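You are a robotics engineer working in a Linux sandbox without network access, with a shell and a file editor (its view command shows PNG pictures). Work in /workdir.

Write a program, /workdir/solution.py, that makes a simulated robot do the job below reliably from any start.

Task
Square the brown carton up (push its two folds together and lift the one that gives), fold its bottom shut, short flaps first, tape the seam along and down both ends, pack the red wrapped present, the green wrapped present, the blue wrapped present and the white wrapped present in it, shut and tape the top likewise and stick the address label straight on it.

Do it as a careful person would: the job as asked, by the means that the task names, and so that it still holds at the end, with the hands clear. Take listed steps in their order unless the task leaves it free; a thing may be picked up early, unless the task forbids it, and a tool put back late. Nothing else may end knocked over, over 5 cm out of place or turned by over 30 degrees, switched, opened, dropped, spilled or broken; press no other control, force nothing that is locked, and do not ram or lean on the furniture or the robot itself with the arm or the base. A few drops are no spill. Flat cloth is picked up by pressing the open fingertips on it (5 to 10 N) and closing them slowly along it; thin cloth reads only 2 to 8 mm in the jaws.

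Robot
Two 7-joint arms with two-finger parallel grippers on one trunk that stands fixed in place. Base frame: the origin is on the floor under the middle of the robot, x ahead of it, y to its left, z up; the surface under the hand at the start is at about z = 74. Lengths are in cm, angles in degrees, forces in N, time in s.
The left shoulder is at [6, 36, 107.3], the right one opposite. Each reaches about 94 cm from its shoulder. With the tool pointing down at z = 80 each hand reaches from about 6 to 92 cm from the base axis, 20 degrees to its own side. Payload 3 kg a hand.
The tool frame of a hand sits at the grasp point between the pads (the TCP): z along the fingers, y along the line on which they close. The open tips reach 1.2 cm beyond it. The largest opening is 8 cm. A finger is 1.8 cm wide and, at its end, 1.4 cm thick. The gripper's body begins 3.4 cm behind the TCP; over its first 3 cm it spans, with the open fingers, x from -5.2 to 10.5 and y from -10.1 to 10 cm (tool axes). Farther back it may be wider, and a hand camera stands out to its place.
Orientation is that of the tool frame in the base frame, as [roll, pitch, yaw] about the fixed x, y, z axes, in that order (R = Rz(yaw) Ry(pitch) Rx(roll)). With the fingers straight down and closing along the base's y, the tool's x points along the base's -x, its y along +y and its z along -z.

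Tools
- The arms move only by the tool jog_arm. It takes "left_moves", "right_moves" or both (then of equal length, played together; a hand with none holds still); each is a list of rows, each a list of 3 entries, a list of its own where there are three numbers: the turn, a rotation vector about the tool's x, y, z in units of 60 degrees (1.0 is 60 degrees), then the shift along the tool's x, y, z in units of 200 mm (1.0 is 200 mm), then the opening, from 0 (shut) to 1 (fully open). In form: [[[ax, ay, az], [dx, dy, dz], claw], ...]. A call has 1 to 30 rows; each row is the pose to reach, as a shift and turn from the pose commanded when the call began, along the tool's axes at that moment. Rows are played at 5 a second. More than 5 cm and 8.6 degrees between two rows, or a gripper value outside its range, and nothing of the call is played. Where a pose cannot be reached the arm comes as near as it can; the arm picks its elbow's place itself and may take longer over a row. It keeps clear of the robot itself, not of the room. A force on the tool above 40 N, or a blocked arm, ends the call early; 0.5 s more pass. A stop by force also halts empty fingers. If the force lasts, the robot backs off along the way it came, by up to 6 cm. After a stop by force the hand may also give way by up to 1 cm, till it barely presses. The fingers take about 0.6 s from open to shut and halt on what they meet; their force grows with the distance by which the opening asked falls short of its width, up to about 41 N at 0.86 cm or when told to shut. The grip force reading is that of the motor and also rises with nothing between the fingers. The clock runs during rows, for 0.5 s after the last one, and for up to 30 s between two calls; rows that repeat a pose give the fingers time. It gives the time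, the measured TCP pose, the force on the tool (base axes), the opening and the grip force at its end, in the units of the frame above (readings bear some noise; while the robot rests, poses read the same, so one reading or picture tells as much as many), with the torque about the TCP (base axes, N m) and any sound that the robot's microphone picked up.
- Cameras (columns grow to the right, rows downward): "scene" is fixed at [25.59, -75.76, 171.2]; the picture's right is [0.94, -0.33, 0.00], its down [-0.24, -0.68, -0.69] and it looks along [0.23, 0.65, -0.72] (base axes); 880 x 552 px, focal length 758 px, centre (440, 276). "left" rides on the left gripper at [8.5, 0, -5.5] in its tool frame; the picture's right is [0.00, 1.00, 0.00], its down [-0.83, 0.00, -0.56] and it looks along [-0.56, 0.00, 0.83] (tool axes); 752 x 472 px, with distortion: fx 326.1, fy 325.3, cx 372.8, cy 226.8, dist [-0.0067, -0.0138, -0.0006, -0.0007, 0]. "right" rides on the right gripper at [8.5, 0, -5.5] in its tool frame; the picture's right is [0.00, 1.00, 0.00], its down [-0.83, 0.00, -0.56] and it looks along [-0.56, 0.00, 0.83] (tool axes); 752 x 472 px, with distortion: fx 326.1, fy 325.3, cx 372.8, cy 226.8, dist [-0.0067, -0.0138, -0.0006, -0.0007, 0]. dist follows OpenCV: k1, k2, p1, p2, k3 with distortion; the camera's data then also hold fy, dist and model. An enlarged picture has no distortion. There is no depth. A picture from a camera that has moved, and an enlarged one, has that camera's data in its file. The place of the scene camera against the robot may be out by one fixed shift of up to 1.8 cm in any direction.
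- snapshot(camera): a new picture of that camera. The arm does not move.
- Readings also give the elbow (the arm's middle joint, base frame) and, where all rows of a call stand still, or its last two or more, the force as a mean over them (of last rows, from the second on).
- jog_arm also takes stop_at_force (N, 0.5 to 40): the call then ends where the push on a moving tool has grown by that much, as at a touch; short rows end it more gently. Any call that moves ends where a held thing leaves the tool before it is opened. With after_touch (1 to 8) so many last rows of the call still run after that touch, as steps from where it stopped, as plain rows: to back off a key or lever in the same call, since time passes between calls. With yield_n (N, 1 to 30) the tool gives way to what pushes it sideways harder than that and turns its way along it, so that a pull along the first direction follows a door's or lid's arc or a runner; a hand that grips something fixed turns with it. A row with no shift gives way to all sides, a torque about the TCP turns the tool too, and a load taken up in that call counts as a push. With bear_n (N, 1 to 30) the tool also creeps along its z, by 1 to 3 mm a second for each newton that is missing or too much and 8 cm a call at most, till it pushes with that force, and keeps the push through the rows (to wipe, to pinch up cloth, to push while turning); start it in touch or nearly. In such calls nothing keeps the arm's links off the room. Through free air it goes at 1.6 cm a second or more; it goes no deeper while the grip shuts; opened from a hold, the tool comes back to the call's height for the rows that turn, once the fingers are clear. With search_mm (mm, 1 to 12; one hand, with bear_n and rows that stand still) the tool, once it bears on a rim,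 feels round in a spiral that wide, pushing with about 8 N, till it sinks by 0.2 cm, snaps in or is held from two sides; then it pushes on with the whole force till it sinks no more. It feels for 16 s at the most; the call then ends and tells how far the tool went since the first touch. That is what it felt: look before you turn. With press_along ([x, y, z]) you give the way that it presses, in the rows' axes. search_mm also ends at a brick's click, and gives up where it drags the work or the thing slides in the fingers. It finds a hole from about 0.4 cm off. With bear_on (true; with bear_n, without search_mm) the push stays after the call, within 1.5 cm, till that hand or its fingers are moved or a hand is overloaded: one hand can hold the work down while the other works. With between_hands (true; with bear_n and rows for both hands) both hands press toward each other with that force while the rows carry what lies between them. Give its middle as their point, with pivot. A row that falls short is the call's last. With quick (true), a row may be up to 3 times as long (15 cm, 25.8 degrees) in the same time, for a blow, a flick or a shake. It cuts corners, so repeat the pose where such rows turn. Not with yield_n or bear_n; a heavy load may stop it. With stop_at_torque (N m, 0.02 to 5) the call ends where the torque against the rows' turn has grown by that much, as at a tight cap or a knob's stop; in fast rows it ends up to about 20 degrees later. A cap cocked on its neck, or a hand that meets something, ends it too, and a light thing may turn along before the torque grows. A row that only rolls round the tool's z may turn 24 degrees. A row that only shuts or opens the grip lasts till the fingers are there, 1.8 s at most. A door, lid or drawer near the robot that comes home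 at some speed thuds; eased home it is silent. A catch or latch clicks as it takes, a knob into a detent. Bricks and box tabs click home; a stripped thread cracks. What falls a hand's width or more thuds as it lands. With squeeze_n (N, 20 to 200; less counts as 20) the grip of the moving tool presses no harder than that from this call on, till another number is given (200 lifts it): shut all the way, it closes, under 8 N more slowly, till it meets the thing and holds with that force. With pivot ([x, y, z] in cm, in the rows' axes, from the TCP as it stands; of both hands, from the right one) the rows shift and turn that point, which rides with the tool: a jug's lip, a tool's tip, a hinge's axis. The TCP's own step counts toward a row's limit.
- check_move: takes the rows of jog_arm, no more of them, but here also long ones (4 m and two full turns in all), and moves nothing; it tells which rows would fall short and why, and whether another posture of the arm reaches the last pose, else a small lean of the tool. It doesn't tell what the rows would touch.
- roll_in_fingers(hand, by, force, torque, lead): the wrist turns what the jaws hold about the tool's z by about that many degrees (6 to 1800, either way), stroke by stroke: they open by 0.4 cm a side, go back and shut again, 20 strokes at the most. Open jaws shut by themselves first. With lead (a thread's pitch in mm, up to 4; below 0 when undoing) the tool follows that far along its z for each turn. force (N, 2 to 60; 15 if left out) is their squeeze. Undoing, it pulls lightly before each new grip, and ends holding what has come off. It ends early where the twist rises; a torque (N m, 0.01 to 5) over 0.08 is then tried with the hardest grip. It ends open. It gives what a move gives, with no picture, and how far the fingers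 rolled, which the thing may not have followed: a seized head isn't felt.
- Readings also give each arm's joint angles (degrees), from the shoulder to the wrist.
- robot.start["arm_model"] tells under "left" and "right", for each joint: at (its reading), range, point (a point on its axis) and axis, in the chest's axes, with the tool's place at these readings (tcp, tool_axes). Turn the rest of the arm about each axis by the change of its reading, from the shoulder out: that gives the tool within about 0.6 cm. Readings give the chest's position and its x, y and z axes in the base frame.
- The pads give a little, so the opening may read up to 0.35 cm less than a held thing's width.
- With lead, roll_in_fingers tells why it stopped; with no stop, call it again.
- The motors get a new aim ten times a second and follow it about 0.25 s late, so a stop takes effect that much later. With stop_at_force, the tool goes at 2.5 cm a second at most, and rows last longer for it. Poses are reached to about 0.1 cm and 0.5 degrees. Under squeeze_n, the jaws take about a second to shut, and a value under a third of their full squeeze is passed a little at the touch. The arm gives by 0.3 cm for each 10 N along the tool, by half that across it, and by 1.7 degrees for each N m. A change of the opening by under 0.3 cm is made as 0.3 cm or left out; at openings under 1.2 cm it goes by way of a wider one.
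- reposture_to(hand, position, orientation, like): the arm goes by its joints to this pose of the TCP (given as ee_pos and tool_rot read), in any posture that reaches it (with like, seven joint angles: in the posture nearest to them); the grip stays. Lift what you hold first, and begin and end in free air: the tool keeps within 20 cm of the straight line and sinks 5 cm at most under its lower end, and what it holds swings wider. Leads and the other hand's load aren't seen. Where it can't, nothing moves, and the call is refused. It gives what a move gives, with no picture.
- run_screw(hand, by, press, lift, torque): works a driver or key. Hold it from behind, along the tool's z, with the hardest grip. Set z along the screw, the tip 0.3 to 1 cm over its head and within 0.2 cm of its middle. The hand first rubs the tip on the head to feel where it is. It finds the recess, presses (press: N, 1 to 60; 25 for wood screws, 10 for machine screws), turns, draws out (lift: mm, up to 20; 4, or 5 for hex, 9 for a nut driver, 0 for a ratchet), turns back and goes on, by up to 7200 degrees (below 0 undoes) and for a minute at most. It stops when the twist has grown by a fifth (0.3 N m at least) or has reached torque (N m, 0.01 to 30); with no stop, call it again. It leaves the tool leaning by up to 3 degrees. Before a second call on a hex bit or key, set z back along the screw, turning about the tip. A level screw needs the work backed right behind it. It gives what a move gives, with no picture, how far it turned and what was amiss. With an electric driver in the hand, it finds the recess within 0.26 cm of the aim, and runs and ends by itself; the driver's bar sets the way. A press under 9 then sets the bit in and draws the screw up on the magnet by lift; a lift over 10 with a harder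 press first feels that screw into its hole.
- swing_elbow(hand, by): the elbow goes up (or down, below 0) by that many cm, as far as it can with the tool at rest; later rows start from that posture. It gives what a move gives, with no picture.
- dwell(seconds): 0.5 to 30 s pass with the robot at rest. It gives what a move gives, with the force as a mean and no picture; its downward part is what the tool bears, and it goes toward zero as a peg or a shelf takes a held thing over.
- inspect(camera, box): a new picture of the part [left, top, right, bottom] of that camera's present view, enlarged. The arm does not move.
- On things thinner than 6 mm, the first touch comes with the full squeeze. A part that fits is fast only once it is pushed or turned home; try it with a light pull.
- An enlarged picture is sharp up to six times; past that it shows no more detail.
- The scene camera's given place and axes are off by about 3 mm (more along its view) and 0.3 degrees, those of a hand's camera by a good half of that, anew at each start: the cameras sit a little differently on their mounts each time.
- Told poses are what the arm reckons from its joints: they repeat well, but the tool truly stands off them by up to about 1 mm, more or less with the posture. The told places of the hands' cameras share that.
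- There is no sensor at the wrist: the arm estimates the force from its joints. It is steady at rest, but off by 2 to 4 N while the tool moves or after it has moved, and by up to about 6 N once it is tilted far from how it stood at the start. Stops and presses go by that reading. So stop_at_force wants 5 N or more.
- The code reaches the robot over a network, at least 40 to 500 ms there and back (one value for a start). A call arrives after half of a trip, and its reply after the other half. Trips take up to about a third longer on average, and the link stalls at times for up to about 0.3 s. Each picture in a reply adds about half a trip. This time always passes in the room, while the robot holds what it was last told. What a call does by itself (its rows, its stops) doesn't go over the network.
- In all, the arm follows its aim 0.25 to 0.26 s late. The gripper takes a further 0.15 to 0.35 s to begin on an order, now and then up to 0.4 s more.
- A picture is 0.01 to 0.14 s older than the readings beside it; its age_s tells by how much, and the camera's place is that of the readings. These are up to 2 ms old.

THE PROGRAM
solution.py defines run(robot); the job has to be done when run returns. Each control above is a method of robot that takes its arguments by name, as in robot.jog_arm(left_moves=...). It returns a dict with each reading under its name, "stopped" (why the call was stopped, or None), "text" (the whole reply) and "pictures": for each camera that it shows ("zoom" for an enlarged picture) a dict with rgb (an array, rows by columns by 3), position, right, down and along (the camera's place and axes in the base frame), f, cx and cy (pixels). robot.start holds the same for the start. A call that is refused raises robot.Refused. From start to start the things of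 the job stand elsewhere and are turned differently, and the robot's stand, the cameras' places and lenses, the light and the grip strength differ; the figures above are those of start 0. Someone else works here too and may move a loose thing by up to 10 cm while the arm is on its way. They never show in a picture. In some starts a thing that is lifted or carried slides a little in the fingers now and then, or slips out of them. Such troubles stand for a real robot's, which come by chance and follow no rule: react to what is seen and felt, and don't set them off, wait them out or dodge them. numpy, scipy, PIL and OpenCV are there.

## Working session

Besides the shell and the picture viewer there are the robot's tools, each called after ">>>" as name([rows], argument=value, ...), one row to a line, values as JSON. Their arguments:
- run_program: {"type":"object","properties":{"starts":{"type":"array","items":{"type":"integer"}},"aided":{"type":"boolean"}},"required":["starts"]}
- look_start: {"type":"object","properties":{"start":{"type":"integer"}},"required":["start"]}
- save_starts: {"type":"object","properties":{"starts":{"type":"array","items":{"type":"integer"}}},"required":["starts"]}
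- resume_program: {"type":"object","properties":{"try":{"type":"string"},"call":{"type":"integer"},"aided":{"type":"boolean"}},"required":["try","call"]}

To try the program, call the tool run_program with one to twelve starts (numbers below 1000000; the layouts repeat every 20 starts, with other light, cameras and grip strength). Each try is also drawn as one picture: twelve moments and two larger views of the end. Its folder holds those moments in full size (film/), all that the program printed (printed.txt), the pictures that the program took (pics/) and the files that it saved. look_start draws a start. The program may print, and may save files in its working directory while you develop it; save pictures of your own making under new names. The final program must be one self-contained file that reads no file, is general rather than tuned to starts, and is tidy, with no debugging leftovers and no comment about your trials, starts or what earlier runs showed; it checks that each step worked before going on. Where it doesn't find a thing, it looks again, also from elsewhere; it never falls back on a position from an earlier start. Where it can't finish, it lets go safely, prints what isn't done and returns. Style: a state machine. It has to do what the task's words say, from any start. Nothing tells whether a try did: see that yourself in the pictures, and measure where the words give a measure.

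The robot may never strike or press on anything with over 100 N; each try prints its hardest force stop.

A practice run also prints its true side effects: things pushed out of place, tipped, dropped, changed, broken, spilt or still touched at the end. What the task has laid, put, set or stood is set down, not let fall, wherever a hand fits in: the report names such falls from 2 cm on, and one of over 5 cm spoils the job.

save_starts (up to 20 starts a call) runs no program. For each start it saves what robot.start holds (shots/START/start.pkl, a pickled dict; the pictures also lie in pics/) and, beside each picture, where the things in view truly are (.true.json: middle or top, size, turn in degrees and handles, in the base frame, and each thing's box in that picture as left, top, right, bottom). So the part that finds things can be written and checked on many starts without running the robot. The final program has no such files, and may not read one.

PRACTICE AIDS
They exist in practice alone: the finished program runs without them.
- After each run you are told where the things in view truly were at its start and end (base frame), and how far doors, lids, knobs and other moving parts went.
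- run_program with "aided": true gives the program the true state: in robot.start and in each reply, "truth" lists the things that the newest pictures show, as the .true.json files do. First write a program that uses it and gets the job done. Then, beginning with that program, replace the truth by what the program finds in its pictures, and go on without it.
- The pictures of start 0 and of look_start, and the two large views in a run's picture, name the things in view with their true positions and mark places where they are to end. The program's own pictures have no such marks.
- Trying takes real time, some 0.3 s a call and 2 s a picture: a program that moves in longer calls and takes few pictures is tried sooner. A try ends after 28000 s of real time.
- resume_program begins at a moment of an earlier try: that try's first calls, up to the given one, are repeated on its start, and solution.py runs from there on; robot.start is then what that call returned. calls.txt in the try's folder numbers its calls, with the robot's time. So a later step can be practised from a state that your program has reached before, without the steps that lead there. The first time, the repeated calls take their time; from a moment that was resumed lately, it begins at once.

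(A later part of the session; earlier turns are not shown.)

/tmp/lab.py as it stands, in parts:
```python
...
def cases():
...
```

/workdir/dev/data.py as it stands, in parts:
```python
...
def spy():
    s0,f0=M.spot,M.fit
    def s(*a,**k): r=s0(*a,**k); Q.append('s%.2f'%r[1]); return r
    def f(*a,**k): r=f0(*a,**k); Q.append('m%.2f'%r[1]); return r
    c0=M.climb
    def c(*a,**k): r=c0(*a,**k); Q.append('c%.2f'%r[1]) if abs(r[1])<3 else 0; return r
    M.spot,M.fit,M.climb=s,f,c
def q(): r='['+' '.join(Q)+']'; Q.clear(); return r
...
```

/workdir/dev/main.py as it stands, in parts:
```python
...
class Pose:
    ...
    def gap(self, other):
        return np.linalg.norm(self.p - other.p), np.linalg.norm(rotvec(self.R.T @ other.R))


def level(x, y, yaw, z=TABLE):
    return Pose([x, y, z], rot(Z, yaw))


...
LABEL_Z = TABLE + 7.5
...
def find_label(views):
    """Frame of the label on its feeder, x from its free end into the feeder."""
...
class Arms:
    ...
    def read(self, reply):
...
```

```bash
cd /workdir; wc -l src/*.py; cat /tmp/lab2.py; cat /tmp/lab.py
```

```text
  130 src/p1_geom.py
  165 src/p2_vision.py
  220 src/p3_things.py
  115 src/p4_carton.py
  157 src/p5_poses.py
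  103 src/p6_scene.py
  132 src/p7_arms.py
  649 src/p8_job.py
 1671 total
exec(open('/tmp/lab.py').read().split("if __name__")[0])
spy(); o=[]
for tag,V,t in cases():
    r=find_label(V); L=level(*t['centre'][:2],t['yaw']+90,LABEL_Z); s=q(); o.append([float(s[2:6]),float(s[8:12]),*(r.gap(L) if r else (99,99))])
print(np.percentile(o,[0,50,100],axis=0).round(2))
import sys; sys.path.insert(0,'/workdir/dev')
from data import *
import main as M
from main import *
def cases():
    for n,ps,T in survey():
        yield 's%d'%n,views(ps[:2]),T['address label']
    for run in sorted(glob.glob('/workdir/runs/0[56][90]_*')):
        ns=[int(m) for m in re.findall(r'#(\d+) snapshot left take_label',open(run+'/log.txt').read())][:3]
        V=[look(run,2),look(run,3)] if os.path.exists(run+'/look_2.pkl') else None
        if not V: continue
        t={**V[0].truth,**V[1].truth}.get('address label')
        if not t: continue
        yield run[-3:],V,t
        for n in ns: yield run[-3:]+'#%d'%n,[look(run,n)],t
if __name__=='__main__':
  for tag,V,t in cases():
    L=level(*t['centre'][:2],t['yaw']+90,LABEL_Z); v=V[0]
    a=v.cover([L@(LABEL*0.9)])&v.seen; b=v.cover([L@rectangle(-3,8.2,-5.7,5.7)])&~v.cover([L@(LABEL*1.08)])&v.seen
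    s=shade(v); print(tag,'%.2f %.2f | %.2f %.2f'%(np.median(s[a]),np.median(s[b]),np.median(v.warm[a]),np.median(v.warm[b])),end=';  ')
```

```bash
cd /workdir; cat src/p1_geom.py src/p2_vision.py src/p3_things.py
```

```text
"""Square, tape, pack and label a carton with two arms. Units: cm, degrees, N."""
from collections import Counter, namedtuple
from contextlib import contextmanager
from copy import copy

import cv2
import numpy as np
from scipy.spatial.transform import Rotation

LEFT, RIGHT = HANDS = ('left', 'right')
X, Y, Z = np.eye(3)
TABLE = 74.0


# ---------------------------------------------------------------- geometry

def vec(*values):
    return np.array(values, float)


def unit(v):
    return np.asarray(v, float) / np.linalg.norm(v)


def sin(angle):
    return np.sin(np.radians(angle))


def cos(angle):
    return np.cos(np.radians(angle))


def wrap(angle, period=360):
    return (angle + period / 2) % period - period / 2


def heading(angle):
    return vec(cos(angle), sin(angle), 0)


def bearing(v):
    return np.degrees(np.arctan2(v[1], v[0]))


def rot(axis, angle):
    x, y, z = unit(axis)
    cross = np.array([[0, -z, y], [z, 0, -x], [-y, x, 0]])
    return np.eye(3) + sin(angle) * cross + (1 - cos(angle)) * cross @ cross


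def rotvec(R):
    return np.degrees(Rotation.from_matrix(R).as_rotvec())


def down(yaw=0):
    """Fingers straight down, the hand camera looking along the heading yaw."""
    return np.column_stack([-heading(yaw), heading(yaw + 90), -Z])


class Pose:
    """A rigid frame, for a hand also with an opening. `pose @ other` maps poses, points or lists of them."""

    def __init__(self, p, R=np.eye(3), opening=None):
        self.p, self.R, self.opening = np.array(p, float), R, opening

    def __matmul__(self, other):
        if isinstance(other, list):
            return [self @ item for item in other]
        if isinstance(other, Pose):
            return Pose(self.p + self.R @ other.p, self.R @ other.R, other.opening)
        return np.asarray(other, float) @ self.R.T + self.p

    @property
    def yaw(self):
        return bearing(self.R[:, 0])

    def inv(self):
        return Pose(-self.R.T @ self.p, self.R.T)

    def jaws(self, opening):
        return Pose(self.p, self.R, opening)

    def moved(self, shift):
        return Pose(self.p + shift, self.R, self.opening)

    def up(self, rise):
        return self.moved(Z * rise)

    def at_height(self, z):
        return self.up(z - self.p[2])

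    def toward(self, other, share):
        turn = Rotation.from_rotvec(np.radians(share * rotvec(self.R.T @ other.R)))
        opening = self.opening
        if opening is not None and other.opening is not None:
            opening += share * (other.opening - opening)
        return Pose(self.p + share * (other.p - self.p), self.R @ turn.as_matrix(), opening)

    def gap(self, other):
        return np.linalg.norm(self.p - other.p), np.linalg.norm(rotvec(self.R.T @ other.R))


def level(x, y, yaw, z=TABLE):
    return Pose([x, y, z], rot(Z, yaw))


def box(xs, ys, zs):
    return np.array([(x, y, z) for x in xs for y in ys for z in zs], float)


def drum(x, y, radius, zs):
    return np.array([(x + radius * cos(a), y + radius * sin(a), z) for z in zs for a in range(0, 360, 15)])


def climb(score, start, steps, rounds=4):
    """Pattern search for the highest score, halving the steps after each round."""
    best, steps = np.array(start, float), np.array(steps, float)
    top = score(best)
    for _ in range(rounds):
        moves = [sign * step for step in np.diag(steps) if step.any() for sign in (1, -1)]
        for _ in range(25):
            before = top
            for move in moves:
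                value = score(best + move)
                if value > top:
                    best, top = best + move, value
            if top == before:
                break
        steps /= 2
    return best, top


# ---------------------------------------------------------------- pictures

MAP_RES = 3
MAP_X, MAP_Y = np.arange(10, 115, 1 / MAP_RES), np.arange(-85, 75, 1 / MAP_RES)


def ramp(value, zero, width):
    return np.clip((value - zero) / width, -1, 1)


class View:
    """An undistorted picture as log-colour features; `warm` and `green` are 0 on the table."""

    def __init__(self, picture, blockers=()):
        self.position = np.array(picture['position'], float)
        self.axes = np.array([picture[k] for k in ('right', 'down', 'along')], float)
        self.focal = vec(picture['f'], picture.get('fy', picture['f']))
        self.centre = vec(picture['cx'], picture['cy'])
        matrix = np.vstack([np.c_[np.diag(self.focal), self.centre], Z])
        dist = np.array(picture.get('dist', np.zeros(5)), float)
        rgb = cv2.undistort(np.asarray(picture['rgb'], np.float32) + 6, matrix, dist)
        self.shape = rgb.shape[:2]
        self.seen = cv2.erode((rgb.min(-1) > 5.9).astype(np.uint8), np.ones((5, 5))) > 0
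        self.hide(blockers)
        r, g, b = np.log(np.maximum(cv2.GaussianBlur(rgb, (0, 0), 0.8), 6)).transpose(2, 0, 1)
        self.warm, self.green, self.light = r - b, g - (r + b) / 2, (r + g + b) / 3

    def hide(self, solids, margin=0.25):
        self.seen &= ~self.cover([solid + margin * np.sign(solid - solid.mean(0)) for solid in solids])

    def table_colour(self):
        """The table is the coolest large area in front of the robot."""
        region = self.seen & self.cover([box((40, 70), (-50, 40), (TABLE,))])
        region &= abs(self.warm - np.percentile(self.warm[region], 20)) < 0.1
        return np.median(self.warm[region]), np.median(self.green[region])

    def balance(self, table_colour):
        self.warm -= table_colour[0]
        self.green -= table_colour[1]

    def project(self, points):
        local = (np.asarray(points, float) - self.position) @ self.axes.T
        return local[..., :2] / np.maximum(local[..., 2:], 1.0) * self.focal + self.centre

    def cover(self, solids, shrink=1):
        """Mask of the pixels that these convex solids fill."""
        mask = np.zeros((self.shape[0] // shrink, self.shape[1] // shrink), np.uint8)
        for solid in solids:
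            if ((solid - self.position) @ self.axes[2]).max() > 1:
                corners = np.clip((self.project(solid) + 0.5) / shrink - 0.5, -3000, 3000)
                cv2.fillConvexPoly(mask, cv2.convexHull(np.int32(corners * 8)), 1, shift=3)
        return mask > 0

    def pixels_per_cm(self, point):
        return self.focal[0] / np.linalg.norm(point - self.position)

    def outline(self, solids):
        """Samples of the silhouette: two vertex numbers, the share between them, the outward normal."""
        samples, first = [], 0
        for solid in solids:
            uv = self.project(solid)
            hull = cv2.convexHull(np.float32(uv), returnPoints=False).ravel()
            for a, b in zip(hull, np.roll(hull, -1)):
                length = np.linalg.norm(uv[b] - uv[a])
                if 2 < length < 3000:
                    normal = (uv[b] - uv[a])[::-1] * (1, -1) / length
                    count = int(length // 5) + 1
                    samples += [(first + a, first + b, (k + 0.5) / count, *normal) for k in range(count)]
            first += len(solid)
        samples = np.array(samples).reshape(-1, 5)
        uv, normals = self.outline_pixels(samples, solids), samples[:, 3:]
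        free = np.float32(self.seen & ~self.cover(solids))
        keep = (sample(free, uv + 2.5 * normals) > 0.9) & (sample(np.float32(self.seen), uv - 2.5 * normals) > 0.9)
        return samples[keep]

    def outline_pixels(self, samples, solids):
        uv = self.project(np.concatenate(solids))
        a, b, share = samples[:, 0].astype(int), samples[:, 1].astype(int), samples[:, 2:3]
        return uv[a] * (1 - share) + uv[b] * share


def sample(image, uv):
    if not len(uv):
        return np.zeros(uv.shape[:-1])
    grid = np.float32(uv).reshape(len(uv), -1, 2)
    return cv2.remap(np.float32(image), grid, None, cv2.INTER_LINEAR).reshape(uv.shape[:-1])


def plan_view(views, evidence, z):
    """The views' mean evidence on the level plane at height z, 0 where none sees it."""
    grid = np.stack(np.meshgrid(MAP_X, MAP_Y, [z], indexing='ij'), -1)[:, :, 0]
    total, weight = 0, 0
    for view in views:
        uv = view.project(grid)
        total = total + sample(evidence(view) * view.seen, uv)
        weight = weight + sample(view.seen, uv)
    return np.float32(total / np.maximum(weight, 1))


def spot(plan, patches, yaws):
    """Best (x, y, yaw) and score for a pattern of (weight, polygon) patches on a plan view."""
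    reach = int(MAP_RES * max(np.hypot(*polygon[:, :2].T).max() for _, polygon in patches)) + 1
    padded = cv2.copyMakeBorder(plan, reach, reach, reach, reach, cv2.BORDER_CONSTANT, value=0)
    best = (None, -np.inf)
    for yaw in yaws:
        pattern = np.zeros((2 * reach + 1,) * 2, np.float32)
        for weight, polygon in patches:
            corners = (polygon @ rot(Z, yaw).T)[:, 1::-1] * MAP_RES + reach
            cv2.fillConvexPoly(pattern, cv2.convexHull(np.int32(corners * 8)), weight, shift=3)
        _, score, _, (j, i) = cv2.minMaxLoc(cv2.matchTemplate(padded, pattern / abs(pattern).sum(), cv2.TM_CCORR))
        if score > best[1]:
            best = (vec(MAP_X[i], MAP_Y[j], yaw), score)
    return best


def fit(views, evidence, model, start, spread, rough=True):
    """Fit model(params) -> convex solids to the evidence (+1 on the thing, -1 beside it).

    Returns the parameters and the share of the silhouette that lies on an edge of the evidence.
    """
    start, spread = np.array(start, float), np.array(spread, float)
    maps = [np.float32(evidence(view) * view.seen) for view in views]
    params, free = start.copy(), np.flatnonzero(spread)
    if rough:
        small = [cv2.resize(m, (m.shape[1] // 2, m.shape[0] // 2), interpolation=cv2.INTER_AREA) for m in maps]

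        def overlap(p):
            solids = model(p)
            area = sum(m[view.cover(solids, 2)].sum() for view, m in zip(views, small))
            return area - 5 * np.sum(((p - start)[free] / spread[free]) ** 2)
        params, _ = climb(overlap, start, spread)
    for reach in (8, 6, 4, 4):
        solids = model(params)
        nudged = [model(params + 0.01 * np.diag(spread)[i]) for i in free]
        slopes, offsets, total = [], [], 0
        for view, image in zip(views, maps):
            samples = view.outline(solids)
            uv, normals = view.outline_pixels(samples, solids), samples[:, 3:]
            offset, found = edge_offsets(image, uv, normals, reach)
            moves = [((view.outline_pixels(samples, other) - uv) * normals).sum(1) / 0.01 for other in nudged]
            slopes.append(np.transpose(moves)[found])
            offsets.append(offset[found])
            total += len(samples)
        slopes, offsets = np.concatenate(slopes), np.concatenate(offsets)
        step, pull = np.zeros(len(free)), (start - params)[free] / spread[free]
        for width in (reach, reach / 2, reach / 3):
            weights = 0.1 / (1 + ((offsets - slopes @ step) / width) ** 2) ** 2
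            step = np.linalg.solve(slopes.T * weights @ slopes + np.eye(len(free)), slopes.T * weights @ offsets + pull)
        params[free] += step * spread[free]
    return params, np.sum(abs(offsets - slopes @ step) < 3.5) / max(total, 20)


def edge_offsets(image, uv, normals, reach):
    """How far along each normal the evidence drops, and whether it does so within reach."""
    along = np.arange(-reach - 3, reach + 3.1, 0.5)
    profile = sample(image, uv[:, None] + along[:, None] * normals[:, None])
    sums = np.cumsum(np.c_[np.zeros(len(uv)), profile], 1)
    middles = np.arange(6, len(along) - 6)
    drop = (sums[:, middles] - sums[:, middles - 6] - sums[:, middles + 7] + sums[:, middles + 1]) / 6
    best = np.argmax(drop - 0.02 * abs(along[middles]), 1)
    near = np.clip(drop - 0.7 * drop[np.arange(len(uv)), best][:, None], 0, None)
    near *= abs(middles - middles[best][:, None]) <= 3
    return near @ along[middles] / np.maximum(near.sum(1), 1e-6), drop.max(1, initial=0) > 0.9


# ---------------------------------------------------------------- the things: shapes, colours, finding them

PRESENTS = {'red': (7.0, 4.4, 3.4), 'green': (5.0, 5.0, 3.8), 'blue': (6.6, 4.0, 2.8), 'white': (5.6, 4.6, 3.2)}
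Present = namedtuple('Present', 'frame size')
BOARD = box((-9.5, 9.5), (-8.5, 8.5), (0, 0.8))
LABEL_Z = TABLE + 7.5
LABEL = box((-5.7, 5.7), (-3.8, 3.8), (0,))
FEEDER = box((-3.3, 8.5), (-6, 6), (-7.5, 0))
LEAFLET_LEAN = 20
GUN_Z = TABLE + 2.9
GUN_HUB = drum(3.6, 0.87, 3.63, (2.45,))
GUN_HANDLE = box((-15.3, -2.4), (-2.87, -0.69), (-1.55, 1.55))
GUN_ROLL = drum(3.6, 0.87, 5.4, (-2.9, 2.6))
GUN_NOSE = box((7.5, 15.4), (-6.4, -1.5), (-2.9, 2.6))
GUN_ROLLER = vec(14.15, -5.15, 0)
CORNERS = box((-1, 1), (-1, 1), (-1, 1))
FLAT = box((-18.3, 18.3), (-12.5, 12.5), (0.1, 1.0))


def rectangle(x0, x1, y0, y1):
    return box((x0, x1), (y0, y1), (0,))


def shade(view):
    """Log brightness against the table's."""
    table = view.seen & (abs(view.warm) < 0.08) & (view.light > np.percentile(view.light, 25))
    return view.light - np.median(view.light[table if table.sum() > 500 else view.seen])


def cardboard(view):
    return ramp(view.warm, 0.5, 0.2)


def red_plastic(view):
    return ramp(-view.green, 0.2, 0.2)


def off_table(view):
    return np.maximum(ramp(abs(view.warm), 0.15, 0.06), ramp(-shade(view), 1.2, 0.2))


def wrapping(view, name):
    """Evidence for a present's paper; its ribbon counts as background."""
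    if name == 'red':
        mask = (view.green < -0.2) & (view.warm > 0.6)
    elif name == 'green':
        mask = view.green - 0.35 * np.maximum(view.warm, 0) > 0.3
    elif name == 'blue':
        mask = (view.warm < -0.45) & (shade(view) > -1.3 + 0.8 * (view.warm + 0.6)) & (view.green < 0.5)
    else:
        dark = np.maximum(-shade(view), 0)
        mask = (view.warm > 0.1) & (view.warm < 0.45 + 0.3 * dark) & (abs(view.green) < 0.15) & (dark < 1.1)
    return 2 * cv2.GaussianBlur(np.float32(mask), (0, 0), 1) - 1


def without(plan, solids):
    """The plan view with these solids' footprints counted as background."""
    plan = plan.copy()
    for solid in solids:
        corners = (solid[:, 1::-1] - (MAP_Y[0], MAP_X[0])) * MAP_RES
        cv2.fillConvexPoly(plan, cv2.convexHull(np.int32(corners)), -1)
    return plan


def find_table(views):
    """x of the table's near edge and y of its right and left ends."""
    plan = cv2.blur(plan_view(views, off_table, TABLE), (9, 3))
    step = np.roll(plan, 2, 0) - np.roll(plan, -2, 0)
    edge = MAP_X[np.argmax(step[:, abs(MAP_Y) < 45].mean(1) * (MAP_X < 55))]
    band = plan[(MAP_X > edge + 3) & (MAP_X < edge + 35)].mean(0)
    ends = MAP_Y[band < -0.6]
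    return edge, ends.min(), ends.max()


def find_leaflet(views, edge):
    """Frame at the middle of the leaflet's foot, x away from the robot."""
    plan = plan_view(views, lambda view: off_table(view) * (view.warm < 0.55) * (shade(view) > -1.2), TABLE)
    plan[(MAP_X < edge + 22) | (MAP_X > edge + 65)] = 0
    pattern = [(-1, rectangle(-3, 3, -25, 25)), (1, rectangle(0, 4, -21, 21))]
    place, score = spot(plan, pattern, range(-40, 41, 2))
    return level(*place) if score > 0.35 else None


def follow_flat_carton(views, flat):
    place, match = fit(views, cardboard, lambda p: [level(*p) @ FLAT], (*flat.p[:2], flat.yaw), (3, 3, 8))
    return level(*place) if match > 0.42 else None


def find_flat_carton(views):
    """Frame at the flat carton's middle, x from the fold beside the short panel to the other fold."""
    pattern = [(-1, rectangle(-21, 21, -15, 15)), (1, FLAT)]
    place, score = spot(plan_view(views, cardboard, TABLE + 1), pattern, range(0, 180, 5))
    flat = follow_flat_carton(views, level(*place))
    if score < 0.6 or flat is None:
        return None

    def slots(frame):
        points = frame @ box(np.arange(-4.2, -2.7, 0.1), np.r_[-11:-6:0.5, 6:11:0.5], (1.2,))
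        depths = [np.ptp(sample(view.light, view.project(points)).reshape(15, -1), axis=0) for view in views]
        return np.median(depths, axis=1).sum()
    return max((flat, flat @ level(0, 0, 180, 0)), key=slots)


def gun_solids(frame):
    return [frame @ part for part in (GUN_HANDLE, GUN_ROLL, GUN_NOSE)]


def find_gun(views):
    """Frame of the tape gun on the table, x from its handle to its roller."""
    pattern = [(-0.5, drum(3.6, 0.87, 5.4, (0,))), (1, GUN_HUB), (1, GUN_HANDLE)]
    place, score = spot(plan_view(views, red_plastic, GUN_Z + 2), pattern, range(0, 360, 6))
    place, match = fit(views, red_plastic, lambda p: [level(*p, GUN_Z) @ part for part in (GUN_HUB, GUN_HANDLE)],
                       place, (1, 1, 4))
    return level(*place, GUN_Z) if score > 0.4 and match > 0.6 else None


def find_label(views):
    """Frame of the label on its feeder, x from its free end into the feeder."""
    plan = plan_view(views, lambda view: ramp(shade(view), -0.6, 0.3), LABEL_Z)
    place, score = spot(plan, [(-1, FEEDER), (1, LABEL)], range(0, 360, 6))
    stuck = rectangle(-2, 5.7, -3.8, 3.8)

    def paper(view):
        inside = view.cover([level(*place, LABEL_Z) @ stuck]) & view.seen
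        return ramp(view.light, np.percentile(view.light[inside], 70) - 0.6, 0.3) if inside.any() else 0 * view.light
    place, match = fit(views, paper, lambda p: [level(*p, LABEL_Z) @ stuck], place, (0.5, 0.5, 4), rough=False)
    return level(*place, LABEL_Z) if score > 0.55 and match > 0.4 else None


def find_label_on_lid(view, guess):
    """Frame of the label where it lies flat on the carton."""
    place, match = fit([view], lambda view: -cardboard(view), lambda p: [level(*p, guess.p[2]) @ LABEL],
                       (*guess.p[:2], guess.yaw), (0.7, 0.7, 5), rough=False)
    return level(*place, guess.p[2]) if match > 0.5 else None


def find_board(views, taken):
    plan = without(plan_view(views, lambda view: ramp(abs(view.warm), 0.15, 0.06), TABLE + 0.8), taken)
    place, score = spot(plan, [(-1, rectangle(-11.5, 11.5, -10.5, 10.5)), (1, BOARD)], range(0, 180, 4))
    return level(*place) if score > 0.6 else None


def present_solid(size):
    return box((-size[0] / 2, size[0] / 2), (-size[1] / 2, size[1] / 2), (0, size[2]))


def ribbon_samples(size):
    """Points on a present's two ribbons (weight below 0) and beside them, from its middle, with their normals."""
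    points, normals, weights = [], [], []
    for band, run, face in ((0, 1, 2), (1, 0, 2), (0, 2, 1), (1, 2, 0)):
        along = np.arange(0.8 if run < 2 else 0.25, size[run] / 2 - 0.25, 0.5)
        for weight, across in ((-2, (-0.2, 0, 0.2)), (1, (-0.9, -0.7, -0.5, 0.5, 0.7, 0.9))):
            grid = box(across, np.r_[-along, along], (-size[face] / 2, size[face] / 2))
            points.append(grid[:, np.argsort((band, run, face))])
            normals.append(np.sign(grid[:, 2:]) * np.eye(3)[face])
            weights.append(np.full(len(grid), weight))
    return np.concatenate(points), np.concatenate(normals), np.concatenate(weights)


def present_match(view, paper, pose, size, ribbons):
    """How well the ribbons and the outline of a present with its middle at this pose lie on the paper, 1 at best."""
    points, normals, weights = ribbons
    weights = weights * np.maximum(normals @ unit(pose.inv() @ view.position), 0)
    match = weights @ sample(paper, view.project(pose @ points)) / abs(weights).sum() / 2
    for sign in (1, -1):
        corners = view.project(pose @ (CORNERS * (np.array(size) / 2 - 0.25 * sign)))
        hull = cv2.convexHull(np.float32(corners))[:, 0]
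        sides = np.roll(hull, -1, 0) - hull
        outline = sample(paper, hull[:, None] + np.arange(0.05, 1, 0.1)[:, None] * sides[:, None])
        match += sign * np.average(outline.mean(1), weights=np.hypot(*sides.T)) / 4
    return match


def find_present(view, name, board, taken):
    """The present as it lies, also on its side or end: the frame under its middle and its size in that frame."""
    size, paper = PRESENTS[name], np.where(view.seen, wrapping(view, name), np.float32(-1))
    plan, ribbons = without(plan_view([view], lambda _: paper, TABLE + 2.5), taken), ribbon_samples(size)
    for _ in range(3):
        blob, _ = spot(plan, [(-0.4, drum(0, 0, 5, (0,))), (1, drum(0, 0, 2.5, (0,)))], (0,))
        rows, columns = np.nonzero((plan > 0) & (np.hypot(MAP_X[:, None] - blob[0], MAP_Y - blob[1]) < 6))
        if len(rows) < 3 * MAP_RES ** 2:
            break
        blob[:2] = MAP_X[rows].mean(), MAP_Y[columns].mean()
        ray, tries = vec(*blob[:2], TABLE + 2.5) - view.position, []
        for tumble in (np.eye(3), rot(X, 90), rot(Y, 90)):
            lying = abs(tumble @ size)

            def foot(p):
                on_board = (abs(board.inv() @ vec(*p[:2], TABLE)) < BOARD[-1])[:2].all()
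                return level(*p, TABLE + on_board * BOARD[-1, 2])

            def match(p):
                return present_match(view, paper, foot(p) @ Pose(lying[2] / 2 * Z, tumble), size, ribbons)
            middle = view.position + ray * (foot(blob).p[2] + lying[2] / 2 - view.position[2]) / ray[2]
            starts = (*middle[:2], 0) + box((-0.7, 0, 0.7), (-0.7, 0, 0.7), range(0, 180, 15))
            for start in sorted(starts, key=match)[-3:]:
                place, score = climb(match, start, (0.4, 0.4, 8))
                tries.append((score, Present(foot(place), lying)))
            score, present = max(tries, key=lambda result: result[0])
            if score > 0.66:
                break
        if score > 0.45:
            return present
        plan = without(plan, [drum(*blob[:2], 3, (0,))])
    return None


def hand_solids(opening):
    """Convex pieces of a gripper in its tool frame: fingers, body, box, camera, wrist."""
    half = opening / 2
    finger = np.vstack([box((-0.9, 0.9), (half, half + 1.4), (1.2,)), box((-1, 1), (half, half + 2.9), (-3.4,))])
    camera = np.array([(x, y, z) for x, z in ((7.5, -6.1), (9.3, -4.9), (10.9, -6.9), (9, -9)) for y in (-1.6, 1.6)])
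    return [finger, finger * (1, -1, 1), box((-1.9, 1.9), (-10.1, 10.1), (-10.5, -3.4)),
            box((-5.4, -1.9), (-3, 3), (-8.3, -4.3)), camera, drum(0, 0, 4.4, (-29.5, -11))]


def hand_at(pose):
    return pose @ hand_solids(pose.opening or 0)
```

```bash
cd /workdir; cat > /tmp/lab3.py <<'E'
exec(open('/tmp/lab.py').read().split("if __name__")[0])
spy()
for tag,V,t in cases():
    r=find_label(V); L=level(*t['centre'][:2],t['yaw']+90,LABEL_Z); s=q()
    g=r.gap(L) if r else (99,99)
    if g[1]>3: print(tag,t['yaw'],t['centre'],g,r.R[:,0])
E
python3 /tmp/lab3.py
```

```text
s23 -79.0 [83.7, 26.4, 81.5] (np.float64(0.11490921603062312), np.float64(177.26355728141345)) [-0.98961741 -0.14372679  0.        ]
103 -79.0 [83.7, 26.4, 81.5] (np.float64(0.43518296591022326), np.float64(179.73802292248195)) [-0.98074448 -0.19529534  0.        ]
```

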